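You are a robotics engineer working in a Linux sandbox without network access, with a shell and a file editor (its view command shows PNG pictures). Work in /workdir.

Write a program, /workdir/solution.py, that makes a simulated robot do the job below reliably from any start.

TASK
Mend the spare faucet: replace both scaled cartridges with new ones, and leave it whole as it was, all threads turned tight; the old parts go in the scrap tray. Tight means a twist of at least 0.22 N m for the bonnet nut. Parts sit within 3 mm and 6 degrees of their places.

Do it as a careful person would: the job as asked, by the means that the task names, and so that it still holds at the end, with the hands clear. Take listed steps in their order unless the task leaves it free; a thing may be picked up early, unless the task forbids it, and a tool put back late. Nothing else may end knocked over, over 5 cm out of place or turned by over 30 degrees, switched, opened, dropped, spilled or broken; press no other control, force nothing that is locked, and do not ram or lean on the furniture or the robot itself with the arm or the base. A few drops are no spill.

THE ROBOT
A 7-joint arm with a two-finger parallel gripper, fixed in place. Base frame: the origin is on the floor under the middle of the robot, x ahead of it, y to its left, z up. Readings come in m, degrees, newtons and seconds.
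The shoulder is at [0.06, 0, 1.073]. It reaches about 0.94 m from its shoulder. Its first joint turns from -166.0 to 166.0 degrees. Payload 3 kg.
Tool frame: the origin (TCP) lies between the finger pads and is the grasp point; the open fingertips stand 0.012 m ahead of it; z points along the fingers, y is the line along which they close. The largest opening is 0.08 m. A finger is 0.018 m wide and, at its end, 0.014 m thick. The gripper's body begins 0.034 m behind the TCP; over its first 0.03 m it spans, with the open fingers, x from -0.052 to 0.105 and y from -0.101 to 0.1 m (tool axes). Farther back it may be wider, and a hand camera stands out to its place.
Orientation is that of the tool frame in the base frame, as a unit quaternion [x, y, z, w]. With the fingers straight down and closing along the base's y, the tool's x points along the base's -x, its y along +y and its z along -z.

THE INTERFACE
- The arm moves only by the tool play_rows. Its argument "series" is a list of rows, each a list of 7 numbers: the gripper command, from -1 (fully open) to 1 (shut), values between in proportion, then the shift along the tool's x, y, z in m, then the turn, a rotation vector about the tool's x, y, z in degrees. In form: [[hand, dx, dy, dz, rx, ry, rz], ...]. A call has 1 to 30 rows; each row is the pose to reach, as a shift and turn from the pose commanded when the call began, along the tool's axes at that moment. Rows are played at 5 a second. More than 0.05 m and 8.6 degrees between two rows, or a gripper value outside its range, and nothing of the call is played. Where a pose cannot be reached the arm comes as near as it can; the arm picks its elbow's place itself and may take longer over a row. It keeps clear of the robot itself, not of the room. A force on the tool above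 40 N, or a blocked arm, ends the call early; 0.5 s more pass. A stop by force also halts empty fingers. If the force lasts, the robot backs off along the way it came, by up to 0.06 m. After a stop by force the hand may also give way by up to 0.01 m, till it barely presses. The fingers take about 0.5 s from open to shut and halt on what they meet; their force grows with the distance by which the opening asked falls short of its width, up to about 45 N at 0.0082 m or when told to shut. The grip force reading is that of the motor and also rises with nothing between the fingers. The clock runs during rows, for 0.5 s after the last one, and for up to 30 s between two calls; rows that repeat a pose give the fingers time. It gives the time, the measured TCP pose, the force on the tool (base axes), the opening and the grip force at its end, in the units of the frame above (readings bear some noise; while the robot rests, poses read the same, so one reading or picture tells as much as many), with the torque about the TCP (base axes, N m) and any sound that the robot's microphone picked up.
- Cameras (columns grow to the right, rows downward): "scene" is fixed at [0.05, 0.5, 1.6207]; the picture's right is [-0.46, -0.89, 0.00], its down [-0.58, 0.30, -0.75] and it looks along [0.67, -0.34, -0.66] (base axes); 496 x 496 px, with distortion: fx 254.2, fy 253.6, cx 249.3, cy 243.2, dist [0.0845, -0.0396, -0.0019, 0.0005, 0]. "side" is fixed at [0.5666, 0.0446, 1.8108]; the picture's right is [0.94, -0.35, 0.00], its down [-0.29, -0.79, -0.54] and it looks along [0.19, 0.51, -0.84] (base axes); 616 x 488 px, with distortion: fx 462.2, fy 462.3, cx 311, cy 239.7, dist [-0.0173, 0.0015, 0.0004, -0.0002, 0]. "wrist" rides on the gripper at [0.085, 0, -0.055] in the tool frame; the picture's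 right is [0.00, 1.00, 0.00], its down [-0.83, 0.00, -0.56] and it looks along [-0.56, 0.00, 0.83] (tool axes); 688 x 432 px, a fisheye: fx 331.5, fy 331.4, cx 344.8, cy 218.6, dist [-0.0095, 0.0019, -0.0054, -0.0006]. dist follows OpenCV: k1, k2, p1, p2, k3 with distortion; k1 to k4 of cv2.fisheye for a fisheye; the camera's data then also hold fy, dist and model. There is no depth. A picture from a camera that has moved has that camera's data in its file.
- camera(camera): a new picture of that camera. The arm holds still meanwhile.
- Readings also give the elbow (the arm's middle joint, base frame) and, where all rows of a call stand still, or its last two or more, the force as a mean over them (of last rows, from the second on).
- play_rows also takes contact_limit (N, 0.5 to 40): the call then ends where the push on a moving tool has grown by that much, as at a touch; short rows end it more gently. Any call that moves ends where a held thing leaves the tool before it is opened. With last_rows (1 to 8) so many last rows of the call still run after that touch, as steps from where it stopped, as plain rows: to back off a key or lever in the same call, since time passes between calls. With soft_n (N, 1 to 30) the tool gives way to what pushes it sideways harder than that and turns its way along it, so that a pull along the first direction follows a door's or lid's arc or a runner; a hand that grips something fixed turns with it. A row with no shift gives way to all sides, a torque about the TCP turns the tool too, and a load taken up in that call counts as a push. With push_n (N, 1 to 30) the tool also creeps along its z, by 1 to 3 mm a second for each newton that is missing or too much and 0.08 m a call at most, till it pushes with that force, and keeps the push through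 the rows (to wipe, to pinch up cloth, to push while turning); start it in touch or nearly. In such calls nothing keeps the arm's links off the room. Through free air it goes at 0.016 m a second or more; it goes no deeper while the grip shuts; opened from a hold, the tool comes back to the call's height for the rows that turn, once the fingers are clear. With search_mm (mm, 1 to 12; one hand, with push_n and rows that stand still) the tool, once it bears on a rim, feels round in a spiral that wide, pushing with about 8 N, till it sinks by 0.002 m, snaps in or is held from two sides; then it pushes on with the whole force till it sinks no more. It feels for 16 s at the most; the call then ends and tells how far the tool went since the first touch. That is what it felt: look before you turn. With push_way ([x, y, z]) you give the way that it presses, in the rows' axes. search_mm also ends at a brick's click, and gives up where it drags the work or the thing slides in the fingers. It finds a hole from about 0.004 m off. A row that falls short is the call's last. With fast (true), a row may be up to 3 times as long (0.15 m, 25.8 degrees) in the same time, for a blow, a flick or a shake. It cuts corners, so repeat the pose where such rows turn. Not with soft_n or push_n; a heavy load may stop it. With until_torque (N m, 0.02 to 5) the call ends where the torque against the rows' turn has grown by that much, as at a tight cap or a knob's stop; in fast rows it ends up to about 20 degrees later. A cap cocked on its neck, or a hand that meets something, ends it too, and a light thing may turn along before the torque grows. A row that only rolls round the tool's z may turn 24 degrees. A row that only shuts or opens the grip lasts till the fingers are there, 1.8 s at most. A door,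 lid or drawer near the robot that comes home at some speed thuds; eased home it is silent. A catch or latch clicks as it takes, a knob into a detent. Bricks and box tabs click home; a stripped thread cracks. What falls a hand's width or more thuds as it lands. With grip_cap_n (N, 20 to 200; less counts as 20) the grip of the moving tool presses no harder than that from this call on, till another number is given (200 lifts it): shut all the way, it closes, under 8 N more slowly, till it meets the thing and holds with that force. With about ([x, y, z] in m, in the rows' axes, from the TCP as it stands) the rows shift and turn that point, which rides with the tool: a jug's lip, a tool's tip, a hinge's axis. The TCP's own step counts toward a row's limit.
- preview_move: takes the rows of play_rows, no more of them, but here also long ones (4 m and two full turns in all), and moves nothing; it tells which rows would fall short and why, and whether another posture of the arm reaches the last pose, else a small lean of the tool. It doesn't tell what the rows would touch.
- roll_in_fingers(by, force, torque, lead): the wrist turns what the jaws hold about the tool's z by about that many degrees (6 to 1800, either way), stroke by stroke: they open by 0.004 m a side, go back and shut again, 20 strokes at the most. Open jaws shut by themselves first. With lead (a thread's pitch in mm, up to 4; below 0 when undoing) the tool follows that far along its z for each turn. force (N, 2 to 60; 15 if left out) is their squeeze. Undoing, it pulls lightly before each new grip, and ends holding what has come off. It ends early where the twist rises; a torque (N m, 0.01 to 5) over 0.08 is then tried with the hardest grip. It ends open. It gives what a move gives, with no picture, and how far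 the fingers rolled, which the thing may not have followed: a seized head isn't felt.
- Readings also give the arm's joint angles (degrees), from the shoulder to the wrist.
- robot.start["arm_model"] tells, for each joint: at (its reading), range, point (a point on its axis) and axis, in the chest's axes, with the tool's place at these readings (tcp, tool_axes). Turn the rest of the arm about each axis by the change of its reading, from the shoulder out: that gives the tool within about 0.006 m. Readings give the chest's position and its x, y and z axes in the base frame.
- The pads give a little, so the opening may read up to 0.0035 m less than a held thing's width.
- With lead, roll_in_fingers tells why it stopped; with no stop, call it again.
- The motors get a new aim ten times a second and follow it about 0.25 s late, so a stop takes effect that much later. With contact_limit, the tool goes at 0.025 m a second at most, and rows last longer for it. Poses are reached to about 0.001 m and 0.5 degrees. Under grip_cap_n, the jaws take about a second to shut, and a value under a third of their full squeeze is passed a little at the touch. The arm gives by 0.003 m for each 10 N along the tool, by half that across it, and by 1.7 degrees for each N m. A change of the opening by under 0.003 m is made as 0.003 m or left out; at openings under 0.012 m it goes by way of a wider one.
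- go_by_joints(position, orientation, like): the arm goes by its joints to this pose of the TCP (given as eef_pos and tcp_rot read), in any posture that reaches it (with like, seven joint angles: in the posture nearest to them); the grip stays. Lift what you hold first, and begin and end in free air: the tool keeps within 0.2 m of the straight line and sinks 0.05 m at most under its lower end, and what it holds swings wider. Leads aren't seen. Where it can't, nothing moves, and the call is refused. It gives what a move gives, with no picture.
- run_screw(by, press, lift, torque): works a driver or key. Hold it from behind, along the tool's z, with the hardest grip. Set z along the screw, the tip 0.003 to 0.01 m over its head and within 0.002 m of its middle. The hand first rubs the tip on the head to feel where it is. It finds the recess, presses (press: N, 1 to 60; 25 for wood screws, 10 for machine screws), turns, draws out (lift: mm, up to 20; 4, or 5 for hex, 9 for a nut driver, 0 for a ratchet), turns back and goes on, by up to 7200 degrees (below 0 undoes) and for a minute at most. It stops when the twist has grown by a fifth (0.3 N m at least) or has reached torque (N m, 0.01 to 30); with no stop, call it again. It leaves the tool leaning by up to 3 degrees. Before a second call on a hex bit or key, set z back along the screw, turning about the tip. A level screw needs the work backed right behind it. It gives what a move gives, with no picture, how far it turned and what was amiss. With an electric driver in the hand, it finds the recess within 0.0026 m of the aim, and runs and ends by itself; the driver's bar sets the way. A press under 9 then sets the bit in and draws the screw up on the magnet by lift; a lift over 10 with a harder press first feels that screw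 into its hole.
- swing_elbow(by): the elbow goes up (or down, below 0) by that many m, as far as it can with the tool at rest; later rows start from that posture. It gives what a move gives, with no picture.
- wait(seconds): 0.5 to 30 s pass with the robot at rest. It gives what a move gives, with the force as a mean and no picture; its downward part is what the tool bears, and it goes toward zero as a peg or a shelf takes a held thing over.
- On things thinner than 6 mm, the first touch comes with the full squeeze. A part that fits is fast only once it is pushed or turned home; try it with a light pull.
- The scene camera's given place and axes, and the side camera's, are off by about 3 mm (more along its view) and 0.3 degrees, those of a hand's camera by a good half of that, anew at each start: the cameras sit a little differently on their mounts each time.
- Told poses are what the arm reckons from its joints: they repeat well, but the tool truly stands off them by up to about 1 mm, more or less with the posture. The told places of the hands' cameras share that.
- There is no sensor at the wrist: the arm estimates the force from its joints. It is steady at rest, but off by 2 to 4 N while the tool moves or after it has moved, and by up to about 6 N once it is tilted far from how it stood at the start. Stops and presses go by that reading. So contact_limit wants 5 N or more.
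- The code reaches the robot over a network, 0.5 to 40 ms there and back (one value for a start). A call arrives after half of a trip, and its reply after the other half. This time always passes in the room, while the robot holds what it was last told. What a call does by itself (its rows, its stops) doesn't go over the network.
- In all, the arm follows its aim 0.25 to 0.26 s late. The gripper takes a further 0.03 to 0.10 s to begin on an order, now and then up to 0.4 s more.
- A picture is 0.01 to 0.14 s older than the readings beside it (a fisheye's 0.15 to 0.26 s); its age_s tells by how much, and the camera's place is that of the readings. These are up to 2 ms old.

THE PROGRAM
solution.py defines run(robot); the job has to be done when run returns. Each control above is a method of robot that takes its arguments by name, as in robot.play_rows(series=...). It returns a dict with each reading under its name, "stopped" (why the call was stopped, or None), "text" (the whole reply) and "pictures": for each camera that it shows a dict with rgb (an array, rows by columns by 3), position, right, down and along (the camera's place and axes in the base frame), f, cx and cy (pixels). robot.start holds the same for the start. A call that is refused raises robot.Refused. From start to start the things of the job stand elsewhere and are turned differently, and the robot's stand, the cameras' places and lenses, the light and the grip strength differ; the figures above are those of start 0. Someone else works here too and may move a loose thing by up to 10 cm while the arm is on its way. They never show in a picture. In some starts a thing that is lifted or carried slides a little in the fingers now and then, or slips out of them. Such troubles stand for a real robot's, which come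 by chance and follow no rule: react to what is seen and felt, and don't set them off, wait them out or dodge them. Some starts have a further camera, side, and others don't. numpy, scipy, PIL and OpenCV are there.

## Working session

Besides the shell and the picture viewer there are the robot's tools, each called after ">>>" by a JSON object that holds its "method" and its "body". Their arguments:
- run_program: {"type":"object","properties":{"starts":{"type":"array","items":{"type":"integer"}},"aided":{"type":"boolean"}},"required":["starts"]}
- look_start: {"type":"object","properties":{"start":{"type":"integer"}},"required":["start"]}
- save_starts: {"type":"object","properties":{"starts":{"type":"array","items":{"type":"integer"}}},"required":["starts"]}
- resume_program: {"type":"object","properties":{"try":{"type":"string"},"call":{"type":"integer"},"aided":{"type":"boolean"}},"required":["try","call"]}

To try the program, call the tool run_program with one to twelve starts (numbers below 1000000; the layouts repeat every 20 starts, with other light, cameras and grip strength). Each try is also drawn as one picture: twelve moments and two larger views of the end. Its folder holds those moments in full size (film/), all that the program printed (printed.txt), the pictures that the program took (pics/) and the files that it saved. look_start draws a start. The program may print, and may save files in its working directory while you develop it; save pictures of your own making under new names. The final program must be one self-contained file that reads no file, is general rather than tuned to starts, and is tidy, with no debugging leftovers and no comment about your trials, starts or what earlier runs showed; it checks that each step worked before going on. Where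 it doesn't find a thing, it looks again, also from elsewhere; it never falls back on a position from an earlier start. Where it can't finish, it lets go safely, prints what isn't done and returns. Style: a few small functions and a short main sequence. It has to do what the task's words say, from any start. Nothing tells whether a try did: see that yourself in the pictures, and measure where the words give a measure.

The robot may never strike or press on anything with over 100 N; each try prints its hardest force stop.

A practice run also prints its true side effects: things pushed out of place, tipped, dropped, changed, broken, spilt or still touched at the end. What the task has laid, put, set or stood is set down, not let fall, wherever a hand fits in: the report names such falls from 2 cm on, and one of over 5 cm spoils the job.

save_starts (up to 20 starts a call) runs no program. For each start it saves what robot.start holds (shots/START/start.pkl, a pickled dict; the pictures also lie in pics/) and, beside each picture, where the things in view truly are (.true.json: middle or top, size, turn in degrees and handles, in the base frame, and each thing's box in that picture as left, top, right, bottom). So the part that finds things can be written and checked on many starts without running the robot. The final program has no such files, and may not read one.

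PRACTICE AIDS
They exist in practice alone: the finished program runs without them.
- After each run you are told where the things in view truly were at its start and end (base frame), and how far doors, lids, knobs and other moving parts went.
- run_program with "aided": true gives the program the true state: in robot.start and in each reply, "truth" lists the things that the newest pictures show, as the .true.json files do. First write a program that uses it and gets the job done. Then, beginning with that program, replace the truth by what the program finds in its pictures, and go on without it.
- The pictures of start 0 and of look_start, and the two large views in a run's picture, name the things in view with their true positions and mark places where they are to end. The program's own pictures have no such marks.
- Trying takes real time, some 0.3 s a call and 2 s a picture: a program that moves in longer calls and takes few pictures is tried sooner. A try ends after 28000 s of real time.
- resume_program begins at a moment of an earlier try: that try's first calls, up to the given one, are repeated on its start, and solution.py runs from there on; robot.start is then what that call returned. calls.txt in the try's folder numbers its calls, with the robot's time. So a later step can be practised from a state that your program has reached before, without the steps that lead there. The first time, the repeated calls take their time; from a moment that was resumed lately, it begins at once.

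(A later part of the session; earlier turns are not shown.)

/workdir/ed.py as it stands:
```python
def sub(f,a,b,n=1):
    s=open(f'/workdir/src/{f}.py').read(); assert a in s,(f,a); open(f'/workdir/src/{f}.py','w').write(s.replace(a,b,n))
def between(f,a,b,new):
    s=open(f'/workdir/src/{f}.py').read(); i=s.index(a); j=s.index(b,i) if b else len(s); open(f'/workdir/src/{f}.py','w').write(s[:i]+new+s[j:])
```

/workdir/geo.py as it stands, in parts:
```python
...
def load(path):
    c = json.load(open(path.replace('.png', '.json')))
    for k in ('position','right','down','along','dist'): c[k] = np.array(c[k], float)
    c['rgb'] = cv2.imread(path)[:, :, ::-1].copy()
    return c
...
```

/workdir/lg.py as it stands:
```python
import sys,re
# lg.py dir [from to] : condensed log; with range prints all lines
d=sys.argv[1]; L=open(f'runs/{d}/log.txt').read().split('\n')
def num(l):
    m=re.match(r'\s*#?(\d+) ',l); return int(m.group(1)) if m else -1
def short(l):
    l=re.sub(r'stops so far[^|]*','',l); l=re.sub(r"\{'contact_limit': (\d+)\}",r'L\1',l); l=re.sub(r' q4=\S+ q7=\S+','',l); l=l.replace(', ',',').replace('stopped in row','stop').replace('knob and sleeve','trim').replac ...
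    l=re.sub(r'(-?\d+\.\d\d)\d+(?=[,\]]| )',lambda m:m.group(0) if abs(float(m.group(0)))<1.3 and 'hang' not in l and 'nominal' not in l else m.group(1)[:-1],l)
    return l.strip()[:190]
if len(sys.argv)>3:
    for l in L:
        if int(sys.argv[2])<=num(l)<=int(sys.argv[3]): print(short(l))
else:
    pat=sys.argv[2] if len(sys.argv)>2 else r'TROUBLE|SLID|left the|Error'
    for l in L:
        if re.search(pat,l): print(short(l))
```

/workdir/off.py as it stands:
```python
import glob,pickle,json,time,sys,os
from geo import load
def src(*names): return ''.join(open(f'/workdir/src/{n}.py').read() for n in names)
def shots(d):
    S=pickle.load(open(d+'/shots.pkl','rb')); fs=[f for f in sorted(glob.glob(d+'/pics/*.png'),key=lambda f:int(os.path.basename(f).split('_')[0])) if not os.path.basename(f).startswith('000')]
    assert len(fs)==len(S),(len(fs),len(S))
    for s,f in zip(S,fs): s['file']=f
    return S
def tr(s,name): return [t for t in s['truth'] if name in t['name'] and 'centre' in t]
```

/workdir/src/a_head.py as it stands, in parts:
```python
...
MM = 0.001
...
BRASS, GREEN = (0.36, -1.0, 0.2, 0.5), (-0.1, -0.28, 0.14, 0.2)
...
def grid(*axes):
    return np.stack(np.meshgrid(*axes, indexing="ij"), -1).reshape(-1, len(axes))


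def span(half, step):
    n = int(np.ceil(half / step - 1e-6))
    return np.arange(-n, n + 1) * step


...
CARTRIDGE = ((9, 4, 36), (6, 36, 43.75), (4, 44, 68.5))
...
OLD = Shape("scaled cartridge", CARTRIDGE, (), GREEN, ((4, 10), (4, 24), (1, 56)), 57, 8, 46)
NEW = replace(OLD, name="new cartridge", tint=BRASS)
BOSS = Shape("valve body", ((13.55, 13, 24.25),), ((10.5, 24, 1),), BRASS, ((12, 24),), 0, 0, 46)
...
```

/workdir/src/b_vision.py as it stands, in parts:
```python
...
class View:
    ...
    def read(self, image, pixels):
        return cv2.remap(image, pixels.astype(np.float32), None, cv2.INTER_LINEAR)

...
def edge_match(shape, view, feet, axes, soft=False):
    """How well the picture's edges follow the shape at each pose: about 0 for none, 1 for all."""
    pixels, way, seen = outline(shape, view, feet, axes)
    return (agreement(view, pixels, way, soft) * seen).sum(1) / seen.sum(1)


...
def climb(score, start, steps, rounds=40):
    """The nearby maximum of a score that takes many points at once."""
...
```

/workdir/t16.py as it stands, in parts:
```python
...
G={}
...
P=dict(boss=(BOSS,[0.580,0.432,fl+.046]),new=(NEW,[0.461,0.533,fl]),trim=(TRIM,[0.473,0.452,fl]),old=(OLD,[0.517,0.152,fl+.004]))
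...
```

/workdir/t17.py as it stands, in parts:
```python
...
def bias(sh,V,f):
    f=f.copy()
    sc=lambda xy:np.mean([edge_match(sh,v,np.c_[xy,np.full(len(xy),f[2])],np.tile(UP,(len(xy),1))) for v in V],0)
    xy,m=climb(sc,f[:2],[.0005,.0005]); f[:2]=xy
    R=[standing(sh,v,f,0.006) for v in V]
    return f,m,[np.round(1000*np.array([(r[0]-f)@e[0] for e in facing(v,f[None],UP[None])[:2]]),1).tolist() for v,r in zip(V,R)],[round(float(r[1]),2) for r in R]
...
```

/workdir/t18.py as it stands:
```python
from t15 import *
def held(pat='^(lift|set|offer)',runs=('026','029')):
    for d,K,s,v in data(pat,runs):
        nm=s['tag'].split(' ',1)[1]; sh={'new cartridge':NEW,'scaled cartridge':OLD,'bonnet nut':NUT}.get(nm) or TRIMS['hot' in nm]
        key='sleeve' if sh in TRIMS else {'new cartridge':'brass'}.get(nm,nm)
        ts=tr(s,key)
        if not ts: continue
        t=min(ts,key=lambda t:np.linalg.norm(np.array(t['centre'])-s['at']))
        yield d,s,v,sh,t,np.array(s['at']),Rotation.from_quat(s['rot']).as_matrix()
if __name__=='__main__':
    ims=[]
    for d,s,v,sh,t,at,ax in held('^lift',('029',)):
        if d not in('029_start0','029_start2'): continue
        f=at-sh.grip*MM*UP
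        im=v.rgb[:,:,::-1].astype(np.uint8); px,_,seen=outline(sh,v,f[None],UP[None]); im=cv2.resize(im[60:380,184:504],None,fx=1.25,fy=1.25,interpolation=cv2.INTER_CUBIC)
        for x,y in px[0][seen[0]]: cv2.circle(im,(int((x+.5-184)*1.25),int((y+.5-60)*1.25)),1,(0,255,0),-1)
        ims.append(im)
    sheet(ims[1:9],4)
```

View /workdir/v/a.png

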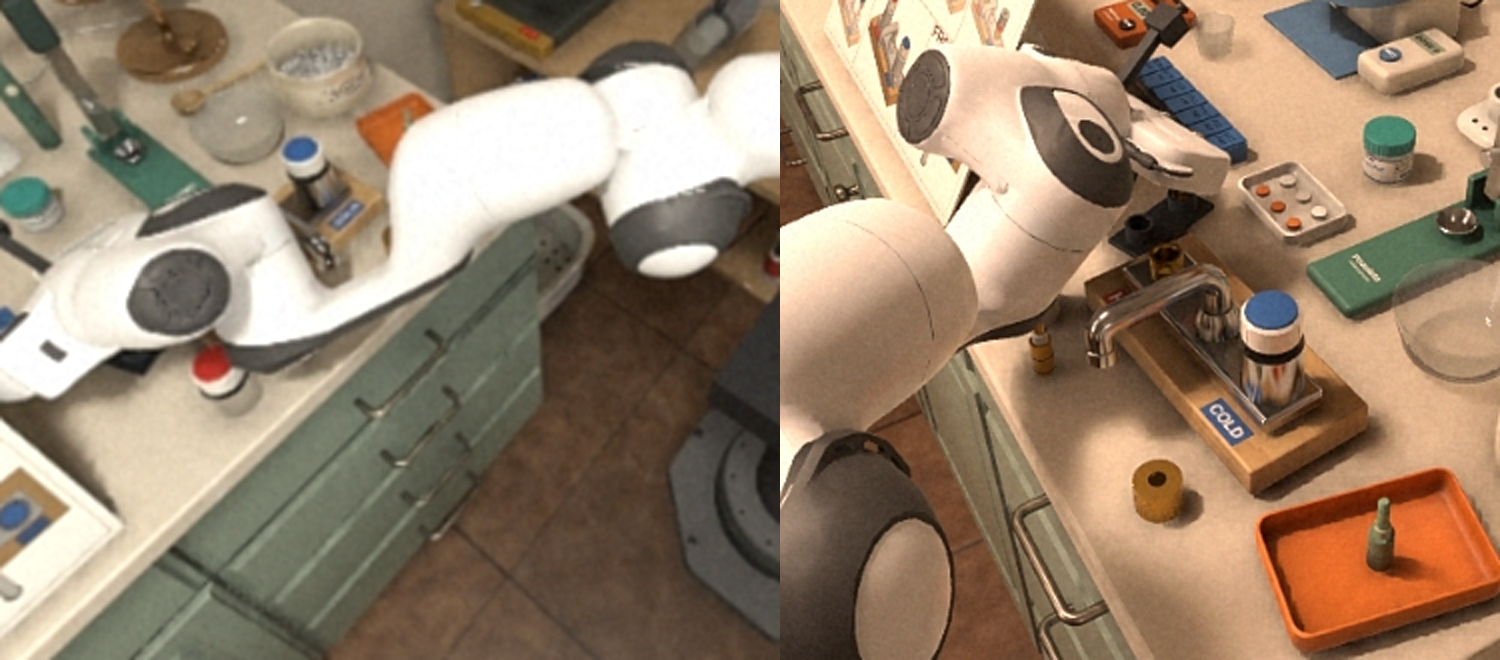

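```bash
cd /workdir && cat > moved.py <<'E'
import pickle,glob,numpy as np,os,sys
from scipy.spatial.transform import Rotation as R
for d in sorted(sum([glob.glob(f'/workdir/runs/{p}*') for p in sys.argv[1:]],[])):
    if not os.path.exists(d+'/shots.pkl'): continue
    S=pickle.load(open(d+'/shots.pkl','rb')); seen={}; out=[]
    for s in S:
        for t in s['truth']:
            if 'centre' not in t or 'moves' in t: continue
            c=np.array(t['centre']); L=seen.setdefault(t['name'],[])
            n=2 if any(k in t['name'] for k in('cartridge','sleeve','nut')) and 'holder' not in t['name'] else 9 if 'tablet' in t['name'] or 'cell' in t['name'] or 'batter' in t['name'] else 1
            if any(np.linalg.norm(c-p)<0.006 for p in L): continue
            if len(L)>=n and np.linalg.norm(c-s['at'])>0.045: out.append(f"{s['call']}:{t['name']}{c.tolist()} d={min(np.linalg.norm(c-p) for p in L):.3f}")
            L.append(c)
    if out: print(os.path.basename(d),out[:4])
E
python3 moved.py 026 027 028 029 031 | cut -c1-330
```

```text
026_start1 ['57:trim sleeve[0.465, 0.475, 0.882] d=0.033', '57:hot knob[0.465, 0.475, 0.921] d=0.033', '142:bonnet nut[0.677, 0.309, 0.873] d=0.034', '166:scaled cartridge[0.518, 0.152, 0.898] d=0.033']
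026_start11 ['55:trim sleeve[0.525, 0.581, 0.882] d=0.033', '55:hot knob[0.525, 0.579, 0.921] d=0.033', '142:bonnet nut[0.735, 0.4, 0.873] d=0.034', '168:scaled cartridge[0.569, 0.22, 0.898] d=0.034']
026_start18 ['54:trim sleeve[0.622, 0.303, 0.882] d=0.033', '54:hot knob[0.622, 0.303, 0.921] d=0.033', '141:bonnet nut[0.413, 0.588, 0.873] d=0.033', '230:brass cartridge[0.507, 0.417, 0.94] d=0.049']
029_start0 ['48:trim sleeve[0.524, 0.595, 0.882] d=0.033', '48:hot knob[0.524, 0.595, 0.921] d=0.033', '96:bonnet nut[0.532, 0.369, 0.873] d=0.033', '133:brass cartridge[0.502, 0.662, 0.894] d=0.033']
029_start1 ['51:trim sleeve[0.473, 0.452, 0.882] d=0.033', '51:hot knob[0.472, 0.452, 0.921] d=0.033', '101:bonnet nut[0.676, 0.316, 0.873] d=0.034', '137:brass cartridge[0.581, 0.431, 0.942] d=0.047']
029_start11 ['50:trim sleeve[0.506, 0.545, 0.882] d=0.015', '50:hot knob[0.506, 0.547, 0.921] d=0.018']
029_start12 ['47:trim sleeve[0.374, 0.669, 0.882] d=0.033', '47:hot knob[0.374, 0.669, 0.921] d=0.033', '95:bonnet nut[0.563, 0.602, 0.873] d=0.034', '150:brass cartridge[0.453, 0.585, 0.946] d=0.044']
029_start13 ['49:trim sleeve[0.517, 0.61, 0.882] d=0.033', '49:hot knob[0.518, 0.609, 0.921] d=0.033', '98:bonnet nut[0.532, 0.347, 0.873] d=0.032', '137:scaled cartridge[0.592, 0.234, 0.898] d=0.033']
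029_start2 ['48:trim sleeve[0.359, 0.408, 0.882] d=0.034', '48:hot knob[0.363, 0.405, 0.921] d=0.034', '96:bonnet nut[0.36, 0.587, 0.873] d=0.034', '136:brass cartridge[0.493, 0.571, 0.946] d=0.044']
031_start100 ['50:trim sleeve[0.527, 0.597, 0.882] d=0.033', '50:hot knob[0.526, 0.597, 0.921] d=0.033', '102:bonnet nut[0.533, 0.363, 0.873] d=0.033', '133:scaled cartridge[0.639, 0.237, 0.898] d=0.033']
031_start101 ['51:trim sleeve[0.685, 0.306, 0.882] d=0.014', '51:hot knob[0.662, 0.446, 0.877] d=0.123', '59:glass blending bowl[0.77, 0.266, 0.885] d=0.010']
031_start102 ['50:trim sleeve[0.368, 0.408, 0.882] d=0.032', '50:hot knob[0.368, 0.408, 0.921] d=0.032', '99:bonnet nut[0.412, 0.714, 0.873] d=0.033', '146:brass cartridge[0.496, 0.57, 0.94] d=0.052']
031_start112 ['48:trim sleeve[0.367, 0.661, 0.882] d=0.033', '48:hot knob[0.368, 0.661, 0.921] d=0.033', '97:bonnet nut[0.57, 0.588, 0.873] d=0.034', '147:brass cartridge[0.454, 0.583, 0.94] d=0.053']
```

```bash
cd /workdir && sed -i "s/np.linalg.norm(c-s\['at'\])>0.045:/np.linalg.norm(c-s['at'])>0.045 and np.linalg.norm((c-prev)[:2])>0.04:/; s/^            L.append(c)/            L.append(c)\n        prev=np.array(s['at'])/; s/seen={}; out=\[\]/seen={}; out=[]; prev=np.zeros(3)/" moved.py && python3 moved.py 026 027 028 029 031 | cut -c1-330; python3 lg.py 031_start102 'top|wind|turned|gap|heard' | cut -c1-150
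```

```text
026_start18 ['298:scaled cartridge[0.473, 0.123, 0.898] d=0.033', '489:scaled cartridge[0.435, 0.107, 0.898] d=0.033']
029_start0 ['142:scaled cartridge[0.63, 0.234, 0.898] d=0.034', '151:trim sleeve[0.525, 0.602, 0.882] d=0.007', '151:brass cartridge[0.558, 0.533, 0.885] d=0.057', '151:hot knob[0.525, 0.604, 0.921] d=0.009']
029_start1 ['141:scaled cartridge[0.517, 0.152, 0.898] d=0.033']
029_start12 ['150:scaled cartridge[0.434, 0.287, 0.898] d=0.033']
029_start13 ['137:scaled cartridge[0.592, 0.234, 0.898] d=0.033']
029_start2 ['140:scaled cartridge[0.48, 0.272, 0.898] d=0.033']
031_start100 ['133:scaled cartridge[0.639, 0.237, 0.898] d=0.033']
031_start101 ['51:hot knob[0.662, 0.446, 0.877] d=0.123', '59:glass blending bowl[0.77, 0.266, 0.885] d=0.010']
031_start102 ['202:scaled cartridge[0.473, 0.273, 0.898] d=0.034', '340:scaled cartridge[0.442, 0.25, 0.898] d=0.032']
031_start112 ['147:scaled cartridge[0.443, 0.289, 0.898] d=0.033', '305:spare faucet[0.434, 0.497, 0.941] d=0.023', '305:brass cartridge[0.456, 0.577, 0.946] d=0.009', '305:trim sleeve[0.457, 0.575, 0.935] d=0.010']
28 [39.5]  n=3 L6 p=[0.4805,0.4203,0.9969] yaw=129.9 lean=-0.2 F=[-1.3,0.2,2.1] Mz=0.12 w=0.0 gf=17.8 stop 2: TOUCH
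38 [84.1] lift hot trim n=2 L35 p=[0.4948,0.569,0.973] yaw=52.3 lean=0.3 F=[0.0,-0.7,-3.2] Mz=-0.07 w=0.0473 gf=36.1 heard: pop
45 [98.0] set hot trim n=5 L5 p=[0.3675,0.4082,0.9075] yaw=52.3 lean=0.4 F=[-1.5,0.1,0.1] Mz=0.04 w=0.0469 gf=34.2 stop 4: TOUCH
#45 [98] gap [0.0518,0.7671,0.5001]
94 [195.1] set bonnet nut n=5 L5 p=[0.412,0.7145,0.8863] yaw=88.4 lean=0.2 F=[1.1,-0.8,1.5] Mz=0.05 w=0.0343 gf=35.4 stop 4: TOUCH
#94 [195] gap [-0.4915,-0.2091,0.2021]
114 [227.6] set scaled n=5 L5 p=[0.4731,0.2728,0.9209] yaw=52.9 lean=-0.2 F=[-1.1,0.4,0.2] Mz=0.04 w=0.0078 gf=36.3 stop 4: TOUCH
#114 [228] gap [0.6332,0.344,-0.2003]
132 [257.8] offer new n=6 L8 p=[0.4954,0.5687,0.9819] yaw=66.2 lean=-0.4 F=[-0.4,-1.2,1.5] Mz=0.12 w=0.0082 gf=36.2 stop 5: TOUCH
133 [258.9] offer new n=5 L8 p=[0.4962,0.5686,0.9818] yaw=66.2 lean=-0.3 F=[0.6,-1.2,2.0] Mz=0.05 w=0.0082 gf=35.5 stop 3: TOUCH
#133 [259] gap [0.6242,-0.1814,18.3]
141 [272.4] push n=3 L6 p=[0.4951,0.5686,0.9862] yaw=66.4 lean=0.4 F=[0.1,1.3,2.8] Mz=0.03 w=0.0 gf=27.7 stop 2: TOUCH
142 [276.3] push n=22 L32 p=[0.4953,0.5689,0.9862] yaw=66.4 lean=-0.0 F=[0.7,-0.2,5.2] Mz=0.03 w=0.0 gf=28.1 stop 17: TOUCH
#143 [277] top new -0.0002
158 [298.9] offer bonnet nut n=7 L6 p=[0.4951,0.5707,0.9496] yaw=103.6 lean=0.1 F=[-0.8,-0.2,0.4] Mz=0.05 w=0.0343 gf=35.5 stop 6: TOUCH
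159 [299.9] offer bonnet nut n=5 L6 p=[0.4951,0.5707,0.9496] yaw=103.6 lean=0.1 F=[-0.4,0.4,0.3] Mz=0.05 w=0.0343 gf=36.0 stop 2: TOUCH
#159 [300] gap [-0.5687,0.0398,5.6]
188 [371.4] screw n=14 {'until_torque': 0.25} p=[0.4966,0.5701,0.9434] yaw=48.3 lean=0.1 F=[0.0,0.9,0.5] Mz=-0.11 w=0.0354 gf=36.0 stop 13: the torque
#191 [374] wind [0.11,0.08,0.08]
193 [377.8] screw n=14 {'until_torque': 0.25} p=[0.4963,0.5702,0.9432] yaw=96.2 lean=0.4 F=[-0.9,0.0,-0.8] Mz=-0.09 w=0.0343 gf=34.6 stop 3: the torqu
#197 [382] wind [0.39,0.41,0.57,0.65]
#197 [382] turned 1095.5 [0.02,0.07,0.65]
214 [410.1] offer hot trim n=7 L8 p=[0.4962,0.5693,0.9533] yaw=52.5 lean=0.2 F=[-0.3,-0.4,1.1] Mz=0.02 w=0.0469 gf=35.6 stop 7: TOUCH
#214 [410] gap [0.1107,-0.211,-0.0988]
220 [418.6] push n=3 L6 p=[0.497,0.57,0.9982] yaw=52.5 lean=-0.2 F=[-0.4,-1.1,1.4] Mz=0.03 w=0.0 gf=28.1 stop 2: TOUCH
221 [422.9] push n=22 L32 p=[0.4966,0.5697,0.997] yaw=52.5 lean=-0.1 F=[-2.6,-3.4,3.8] Mz=0.04 w=0.0 gf=27.7 heard: snap | stop 18: TOUCH
#222 [424] top hot trim 0.0001
231 [436.5] lift cold trim n=2 L35 p=[0.4801,0.4197,0.9733] yaw=49.5 lean=0.4 F=[0.0,0.5,-1.4] Mz=-0.04 w=0.0469 gf=35.9 heard: pop
237 [451.9] set cold trim n=5 L5 p=[0.3671,0.4151,0.9074] yaw=49.5 lean=0.8 F=[-0.4,-2.7,3.5] Mz=-0.05 w=0.0469 gf=35.7 stop 4: TOUCH
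#237 [452] gap [-0.1944,0.3411,-0.2003]
286 [547.8] set bonnet nut n=5 L5 p=[0.3603,0.317,0.886] yaw=137.3 lean=0.2 F=[1.2,-0.9,0.2] Mz=0.04 w=0.0343 gf=36.4 stop 4: TOUCH
#286 [548] gap [-0.2217,-0.0252,0.6007]
306 [577.5] set scaled n=5 L5 p=[0.4415,0.2495,0.9211] yaw=45.2 lean=-0.0 F=[-0.4,-1.1,1.7] Mz=0.02 w=0.0078 gf=36.2 stop 4: TOUCH
#306 [578] gap [-0.7743,-0.272,-0.4993]
325 [608.0] offer new n=6 L8 p=[0.4808,0.419,0.9792] yaw=79.0 lean=-29.7 F=[0.6,3.4,-5.9] Mz=0.0 w=0.0071 gf=35.9 stop 5: TOUCH
326 [609.5] offer new n=5 L8 p=[0.4809,0.419,0.9779] yaw=79.0 lean=-29.8 F=[1.7,0.0,-5.7] Mz=0.11 w=0.0071 gf=36.1 stop 4: TOUCH
327 [611.0] offer new n=5 L8 p=[0.4806,0.4188,0.9764] yaw=79.6 lean=-30.1 F=[1.2,0.9,-6.4] Mz=0.1 w=0.0071 gf=35.8 stop 4: TOUCH
#327 [611] gap [-0.0695,-0.2716,13.0]
335 [625.1] push n=3 L6 p=[0.4815,0.419,0.9871] yaw=44.9 lean=-0.2 F=[-1.3,0.1,1.5] Mz=0.09 w=0.0 gf=25.7 stop 2: TOUCH
336 [628.3] push n=22 L32 p=[0.4815,0.4192,0.9866] yaw=44.9 lean=-0.1 F=[-1.7,-2.0,4.2] Mz=0.05 w=0.0 gf=25.5 stop 13: TOUCH
#337 [629] top new 0.0002
353 [651.6] offer bonnet nut n=7 L6 p=[0.4814,0.4218,0.9531] yaw=140.7 lean=5.1 F=[-0.2,-1.5,0.2] Mz=0.0 w=0.0347 gf=35.6 stop 6: TOUCH
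354 [652.6] offer bonnet nut n=5 L6 p=[0.4816,0.4213,0.9528] yaw=140.8 lean=5.0 F=[0.2,-1.8,0.7] Mz=0.05 w=0.0343 gf=35.7 stop 2: TOUCH
#354 [653] gap [-0.3475,-0.179,9.5]
360 [661.6] offer bonnet nut n=7 L6 p=[0.4829,0.4204,0.9526] yaw=140.8 lean=5.0 F=[-2.2,-1.2,-0.6] Mz=0.07 w=0.0343 gf=36.0 stop 6: TOUCH
361 [662.5] offer bonnet nut n=5 L6 p=[0.4829,0.4204,0.9526] yaw=140.7 lean=5.0 F=[-3.3,-1.3,0.1] Mz=0.05 w=0.0343 gf=35.3 stop 2: TOUCH
#361 [662] gap [-0.11,-0.3915,9.3]
367 [671.7] offer bonnet nut n=7 L6 p=[0.482,0.4203,0.952] yaw=140.8 lean=4.5 F=[-0.9,0.6,0.5] Mz=0.06 w=0.0343 gf=35.1 stop 6: TOUCH
368 [672.7] offer bonnet nut n=5 L6 p=[0.4816,0.4204,0.9517] yaw=140.8 lean=4.7 F=[-0.8,0.7,-1.1] Mz=0.08 w=0.0343 gf=35.6 stop 2: TOUCH
#368 [673] gap [-1.4,0.1796,8.4]
401 [759.0] screw n=14 {'until_torque': 0.25} p=[0.4825,0.4208,0.9452] yaw=123.3 lean=4.5 F=[1.1,2.6,1.7] Mz=-0.19 w=0.0343 gf=35.6 stop 5: the torque
#404 [762] wind [0.31,0.42,0.51]
#404 [762] turned 1176.3 [-0.04,-0.06,0.51]
422 [791.7] offer cold trim n=7 L8 p=[0.4835,0.4201,0.9537] yaw=49.7 lean=-0.0 F=[-2.9,-0.8,-0.9] Mz=0.08 w=0.0469 gf=36.2 stop 7: TOUCH
#422 [792] gap [-0.117,0.3725,-0.1011]
429 [801.4] push n=3 L6 p=[0.4833,0.4194,0.9982] yaw=49.5 lean=0.3 F=[0.4,-0.8,3.4] Mz=0.07 w=0.0 gf=27.6 stop 2: TOUCH
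430 [804.9] push n=22 L32 p=[0.4833,0.4197,0.9969] yaw=49.5 lean=-0.1 F=[-2.0,-1.9,5.4] Mz=0.04 w=0.0 gf=27.6 heard: snap | stop 15: TOUCH
#431 [806] top cold trim 0.0
```

```bash
cd /workdir && grep -l -i "left the tool" runs/*/printed.txt runs/*/log.txt runs/*/calls.txt 2>/dev/null; f=$(grep -l -i "left the tool" runs/*/printed.txt runs/*/log.txt 2>/dev/null | head -1); grep -n -i -B14 -A3 "left the tool" $f | cut -c1-260 | head -50
```

```text
runs/005_start18/printed.txt
18-[46.7] up: p=[0.5026, 0.268, 0.9452] e=[-0.4, 1.0, -3.8] [1.3, 0.2, 0.3] yaw=89.7 F=[1.1, -0.4, -0.7] M=[0.11, 0.01, -0.1] w=0.0475 gf=38.9 
19-[47.4] up: p=[0.5027, 0.2679, 0.947] e=[-0.3, 0.9, -4.0] [1.3, 0.2, 0.3] yaw=89.7 F=[1.0, -0.3, -0.7] M=[0.04, 0.11, -0.05] w=0.0475 gf=39.6 
20-[48.2] up: p=[0.5026, 0.268, 0.9491] e=[-0.4, 1.0, -3.9] [1.3, 0.2, 0.3] yaw=89.7 F=[0.8, -0.1, -0.2] M=[0.0, 0.03, -0.22] w=0.0475 gf=39.1 
21-[48.9] up: p=[0.5028, 0.268, 0.9511] e=[-0.2, 1.0, -3.9] [1.3, 0.2, 0.3] yaw=89.7 F=[0.7, -0.2, -0.4] M=[-0.06, -0.04, -0.07] w=0.0475 gf=39.8 
22-[52.2] up: p=[0.5015, 0.2683, 1.0211] e=[-1.5, 1.3, -3.9] [1.3, 0.2, 0.2] yaw=89.8 F=[-0.1, -0.5, 1.1] M=[0.16, -0.04, -0.09] w=0.0465 gf=39.1 
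23-    spare faucet [0.475, 0.342, 0.919] [0.25, 0.169, 0.118] -91.0 0 [0.86, 0.978]
24-    brass cartridge [0.44, 0.527, 0.894] [0.018, 0.018, 0.068] 126.0 0 [0.86, 0.928]
25-    trim sleeve [0.506, 0.417, 0.928] [0.048, 0.048, 0.044] -91.0 0 [0.906, 0.95]
26-    brass cartridge [0.623, 0.443, 0.894] [0.018, 0.018, 0.068] -165.0 0 [0.86, 0.928]
27-    trim sleeve [0.502, 0.266, 0.989] [0.048, 0.048, 0.044] -93.0 0 [0.967, 1.011]
28-    hot knob [0.506, 0.417, 0.968] [0.044, 0.044, 0.034] -91.0 0 [0.951, 0.985]
29-    bonnet nut [0.503, 0.267, 0.931] [0.036, 0.036, 0.027] -91.0 0 [0.918, 0.945]
30-    cold knob [0.598, 0.24, 0.877] [0.044, 0.044, 0.034] -91.0 0 [0.86, 0.894]
31-    cartridge holder [0.555, 0.545, 0.871] [0.044, 0.1, 0.022] -90.0 0 [0.86, 0.882]
32:[53.1] a: p=[0.5737, 0.3165, 1.0254] e=[0.0, 0.0, 0.0] [0.0, 0.0, 0.0] yaw=90.0 F=[-1.1, -0.7, -0.1] M=[0.02, -0.22, -0.07] w=0.0 gf=30.9 stopped in row 3: the held thing left the tool; the commanded pose is now the measured one
33-[54.4] a: p=[0.5944, 0.3266, 0.9362] e=[0.0, 0.0, 0.0] [0.0, 0.0, 0.0] yaw=89.9 F=[-0.8, -1.4, 0.5] M=[0.21, -0.18, 0.02] w=0.0 gf=30.9 stops so far: 1, the hardest at 219 N | stopped in row 3: the force on the tool passed its limit at 219 N (the readings a
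34-[55.5] touch: p=[0.5955, 0.3266, 0.9348] e=[0.0, 0.0, 0.0] [0.0, 0.0, 0.0] yaw=90.0 F=[0.9, -1.3, 0.1] M=[0.17, 0.13, 0.06] w=0.0 gf=30.0 stops so far: 1, the hardest at 219 N | stopped in row 1: the force on the tool changed by as much as was asked; the co
35-[56.6] open: p=[0.595, 0.3269, 0.9355] e=[-0.5, 0.3, 0.7] [0.2, 0.1, 0.0] yaw=90.0 F=[2.5, -2.5, 1.2] M=[0.25, 0.24, 0.05] w=0.0647 gf=0.1 stops so far: 1, the hardest at 219 N
```

```bash
cd /workdir && cat > t20.py <<'E'
from t18 import *
import t15
def poses(shape,lean,g):
    tilt=np.radians(lean+g[:,3]); ways=np.c_[np.sin(tilt),0*tilt,-np.cos(tilt)]
    return g[:,:3]*[1,1,0]-ways*(shape.grip*MM+g[:,2:3]),ways
RINGS={'new cartridge':((9.2,20.5),(9.2,21.5),(7.5,0)),'scaled cartridge':((7.5,0),)}
def ev(sh,v,at,ax,lean):
    def score(g):
        f,w=poses(sh,lean,g); return edge_match(sh,v,at+f@ax.T,w@ax.T)
    def local(c):
        g=c+grid(span(.0015,.00075),span(.0005,.0005),span(.0015,.00075),span(1.5,1.5)); return score(g).max()
    g=grid(span(0.002,0.001),[0.0],np.arange(-0.004,0.022,0.001),span(21,3))
    best,m=climb(score,g[score(g).argmax()],[.0005,.0005,.0005,1])
    return best,m,[local(np.array(c)) for c in([0,0,0,0],[0,0,-.004,0],[0,0,-.008,0],[0,0,0,6],[0,0,0,-6])]
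if __name__=='__main__':
  R={}
  for d,s,v,sh,t,at,ax in held('^(lift|set|offer)',('026','029','031')):
    if t['tilt']>2: continue
    lean=np.degrees(np.arctan2(ax[2,0],-ax[2,2]))
    best,m,L=ev(sh,v,at,ax,lean); R.setdefault(sh.name.replace('hot ','').replace('cold ',''),[]).append((d[2]+d[9:],s['call'],lean,best*[1e3,1e3,1e3,1],m,np.array(L)))
  for k,r in R.items():
    A=np.array([np.r_[x[5][0],x[4]-x[5]] for x in r]); print(k,len(r),'nominal min/med',A[:,0].min().round(2),np.median(A[:,0]).round(2),'gain at nominal max',A[:,1].max().round(2),' gains if slid 4,8mm,+6,-6: 10%',np.percentile(A[:,2:],10,axis=0).round(2),'med',np.median(A[:,2:],0).round(2))
    for x in r:
        if abs(x[3][2])>2.5 or abs(x[3][3])>4: print('    ',x[0],x[1],round(x[2]),x[3].round(1),round(x[4],2),round(x[4]-x[5][0],2))
E
python3 t20.py | cut -c1-200
```

```text
knob and sleeve 41 nominal min/med 0.26 0.43 gain at nominal max 0.09  gains if slid 4,8mm,+6,-6: 10% [0.19 0.23 0.11 0.21] med [0.25 0.31 0.15 0.27]
     611 43 0 [-1.9  0.8  2.9  0. ] 0.45 0.06
     911 39 0 [-0.7 -0.4 18.6 11.8] 0.26 0.0
     913 39 0 [-1.2  0.4  2.8 -0.5] 0.44 0.05
     1112 239 0 [-1.1  0.4  3.  -0.8] 0.45 0.08
bonnet nut 43 nominal min/med 0.62 0.92 gain at nominal max 0.37  gains if slid 4,8mm,+6,-6: 10% [0.22 0.69 0.35 0.35] med [0.42 0.81 0.47 0.43]
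scaled cartridge 26 nominal min/med 0.49 0.62 gain at nominal max 0.12  gains if slid 4,8mm,+6,-6: 10% [0.14 0.34 0.09 0.09] med [0.22 0.43 0.16 0.14]
     912 102 0 [-1.   0.3  2.6 -1.5] 0.55 0.04
new cartridge 27 nominal min/med 0.26 0.46 gain at nominal max 0.12  gains if slid 4,8mm,+6,-6: 10% [ 0.11  0.17 -0.01 -0.02] med [0.2  0.31 0.09 0.05]
     618 183 0 [-0.6  0.2  0.1 -4.6] 0.49 0.03
     90 123 -20 [ 2.5  0.5 -0.8 -6.6] 0.48 0.06
     90 125 -20 [2.8 0.8 0.9 7.9] 0.39 -0.06
     90 139 50 [-0.1 -0.1 20.8  2.5] 0.35 0.1
     91 129 0 [-0.8 -0.2  0.3 -5. ] 0.51 0.05
     912 122 -20 [ -1.4   0.4   1.2 -16.2] 0.34 -0.16
     92 128 -30 [ 0.7  0.7  3.3 -3.4] 0.46 0.12
     1100 133 -20 [  0.    0.6   0.  -18.4] 0.36 -0.02
     1112 126 -15 [0.5 0.9 2.3 8. ] 0.42 -0.1
```

```bash
cd /workdir && python3 - <<'E'
from ed import *
sub('a_head','NEW = replace(OLD, name="new cartridge", tint=BRASS)','NEW = replace(OLD, name="new cartridge", tint=BRASS, drums=(*CARTRIDGE, (9, 20.6, 21.4), (7, 0, 0.2)))')
E
python3 t20.py | cut -c1-200 | sed -n '/^new/,$p'; python3 - <<'E'
import os; os.chdir('/workdir')
exec(open('t17.py').read().split("if __name__")[0])
print(bias(NEW,G['new'],np.array(P['new'][1])))
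E
cat mock.py
```

```text
new cartridge 27 nominal min/med 0.23 0.43 gain at nominal max 0.12  gains if slid 4,8mm,+6,-6: 10% [0.11 0.21 0.04 0.06] med [0.15 0.29 0.09 0.12]
     90 139 50 [-0.1 -0.2 24.2  2.5] 0.29 0.06
     912 122 -20 [ 1.8  0.8 -0.1  7.9] 0.41 0.01
     92 128 -30 [-2.7  0.8  6.1 -1.4] 0.38 0.03
     1100 133 -20 [ 2.4  0.5 -0.8 10.2] 0.43 0.06
     1102 319 -30 [-7.   0.   5.1 -1. ] 0.47 0.12
(array([0.45975   , 0.532875  , 0.85979841]), np.float64(0.5562730097162364), [[-0.1, -0.1], [0.0, -0.1], [0.1, -0.1], [0.2, -0.0], [0.2, -0.2]], [0.61, 0.6, 0.59, 0.55, 0.5])
# offline dry run of the plan on the 20 saved benches, with a kinematic robot
from off import *
from multiprocessing import Pool
exec(src('a_head','b_vision','c_arm','d_stereo','e_chart','f_bench','g_survey','h_fitter','i_main'))
np.set_printoptions(suppress=True,linewidth=200,precision=3)
class SPY: tag=''
LOG=[]
def say(*a):
    if a[0]=='plan': LOG[:]=[l for i,l in enumerate(LOG) if i<len(LOG)-(6 if not any('plan' in x for x in LOG) else 0)]
    if a[0] in('grip','spot','hazard','stroke','plan'): LOG.append(' '.join(str(np.round(x,3)) if isinstance(x,(np.ndarray,float,np.floating)) else str(x) for x in a))
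terr=lambda *a:''; true=lambda n:[]
def bench(s):
    K=pickle.load(open(f'v/bench{s}.pkl','rb')); b=Bench(K['feet']); b.clutter=K['clutter'].astype(np.float32); b.bare=K['bare']; b.tray=K['tray']; b.parts+=[Part(NEW,f) for f in K['new']]
    b.panel=Panel.__new__(Panel); b.panel.__dict__=K['panel']; return b
class MArm(Arm):
    def __init__(s,pose): s.opening=s.width=0.08; s.set(pose); s.reply=dict(wrist_force=[0,0,0],moment=[0,0,.7]); s.want=0.008
    def set(s,p): s.pose=np.array(p,float); s.at=s.pose[:3]; s.yaw,s.lean=s.pose[3:]; s.axes=hand_axes(s.yaw,s.lean)
    def go(s,*path,**k): s.set(within_reach(path[-1])); return False
    def grip(s,o): s.opening=o; s.width=o or s.want
    def look(s): return None
    def press(s,*a): pass
class MFit(Fitter):
    def locate(s,p,v): return 0
    def check_hold(s): pass
    def grasp(s,part,turn=None): s.arm.want=part.shape.width*MM; Fitter.grasp(s,part,turn)
    def lower(s,foot,yaw,force): s.arm.set(s.over(foot,yaw)); return 0
    def unscrew(s,nut): y,a=s.bench.stroke_for(nut); say('stroke',y,a); s.grasp(nut,(y,0,1)); s.arm.set(s.arm.pose+[0,0,0,a,0])
    def screw_on(s,valve): y,a=s.bench.stroke_for(Part(NUT,s.seat_on(valve))); say('stroke',y,a); s.offer(valve,y+a,6,1); s.release(s.seat_on(valve))
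feel_top=lambda arm,top,f=0: top[2]
def job(s):
    global tray_chart
    cv2.setNumThreads(1); LOG.clear(); b=bench(s); tray_chart=lambda *a:b.tray; t=time.time()
    f=MFit(MArm(np.r_[b.valves[0].foot[:2],1.02,170,0]),b)
    try:
        for v in b.valves[::-1]: mend(f,v)
    except Trouble as e: LOG.append(f'TROUBLE {e}')
    open(f'v/mock{s}.txt','w').write('\n'.join(LOG))
    import re
    return s,'%.0fs'%(time.time()-t),' | '.join(re.sub(r'\s+',' ',l).replace(' cartridge','').replace('grip ','') for l in LOG if re.search(r'grip new|TROUBLE|hazard|spot new|\] [01]$',l))
if __name__=='__main__':
    with Pool(2) as P:
        for r in P.imap(job,[int(a) for a in sys.argv[1:]] or range(20)): print(*r,flush=True)
```

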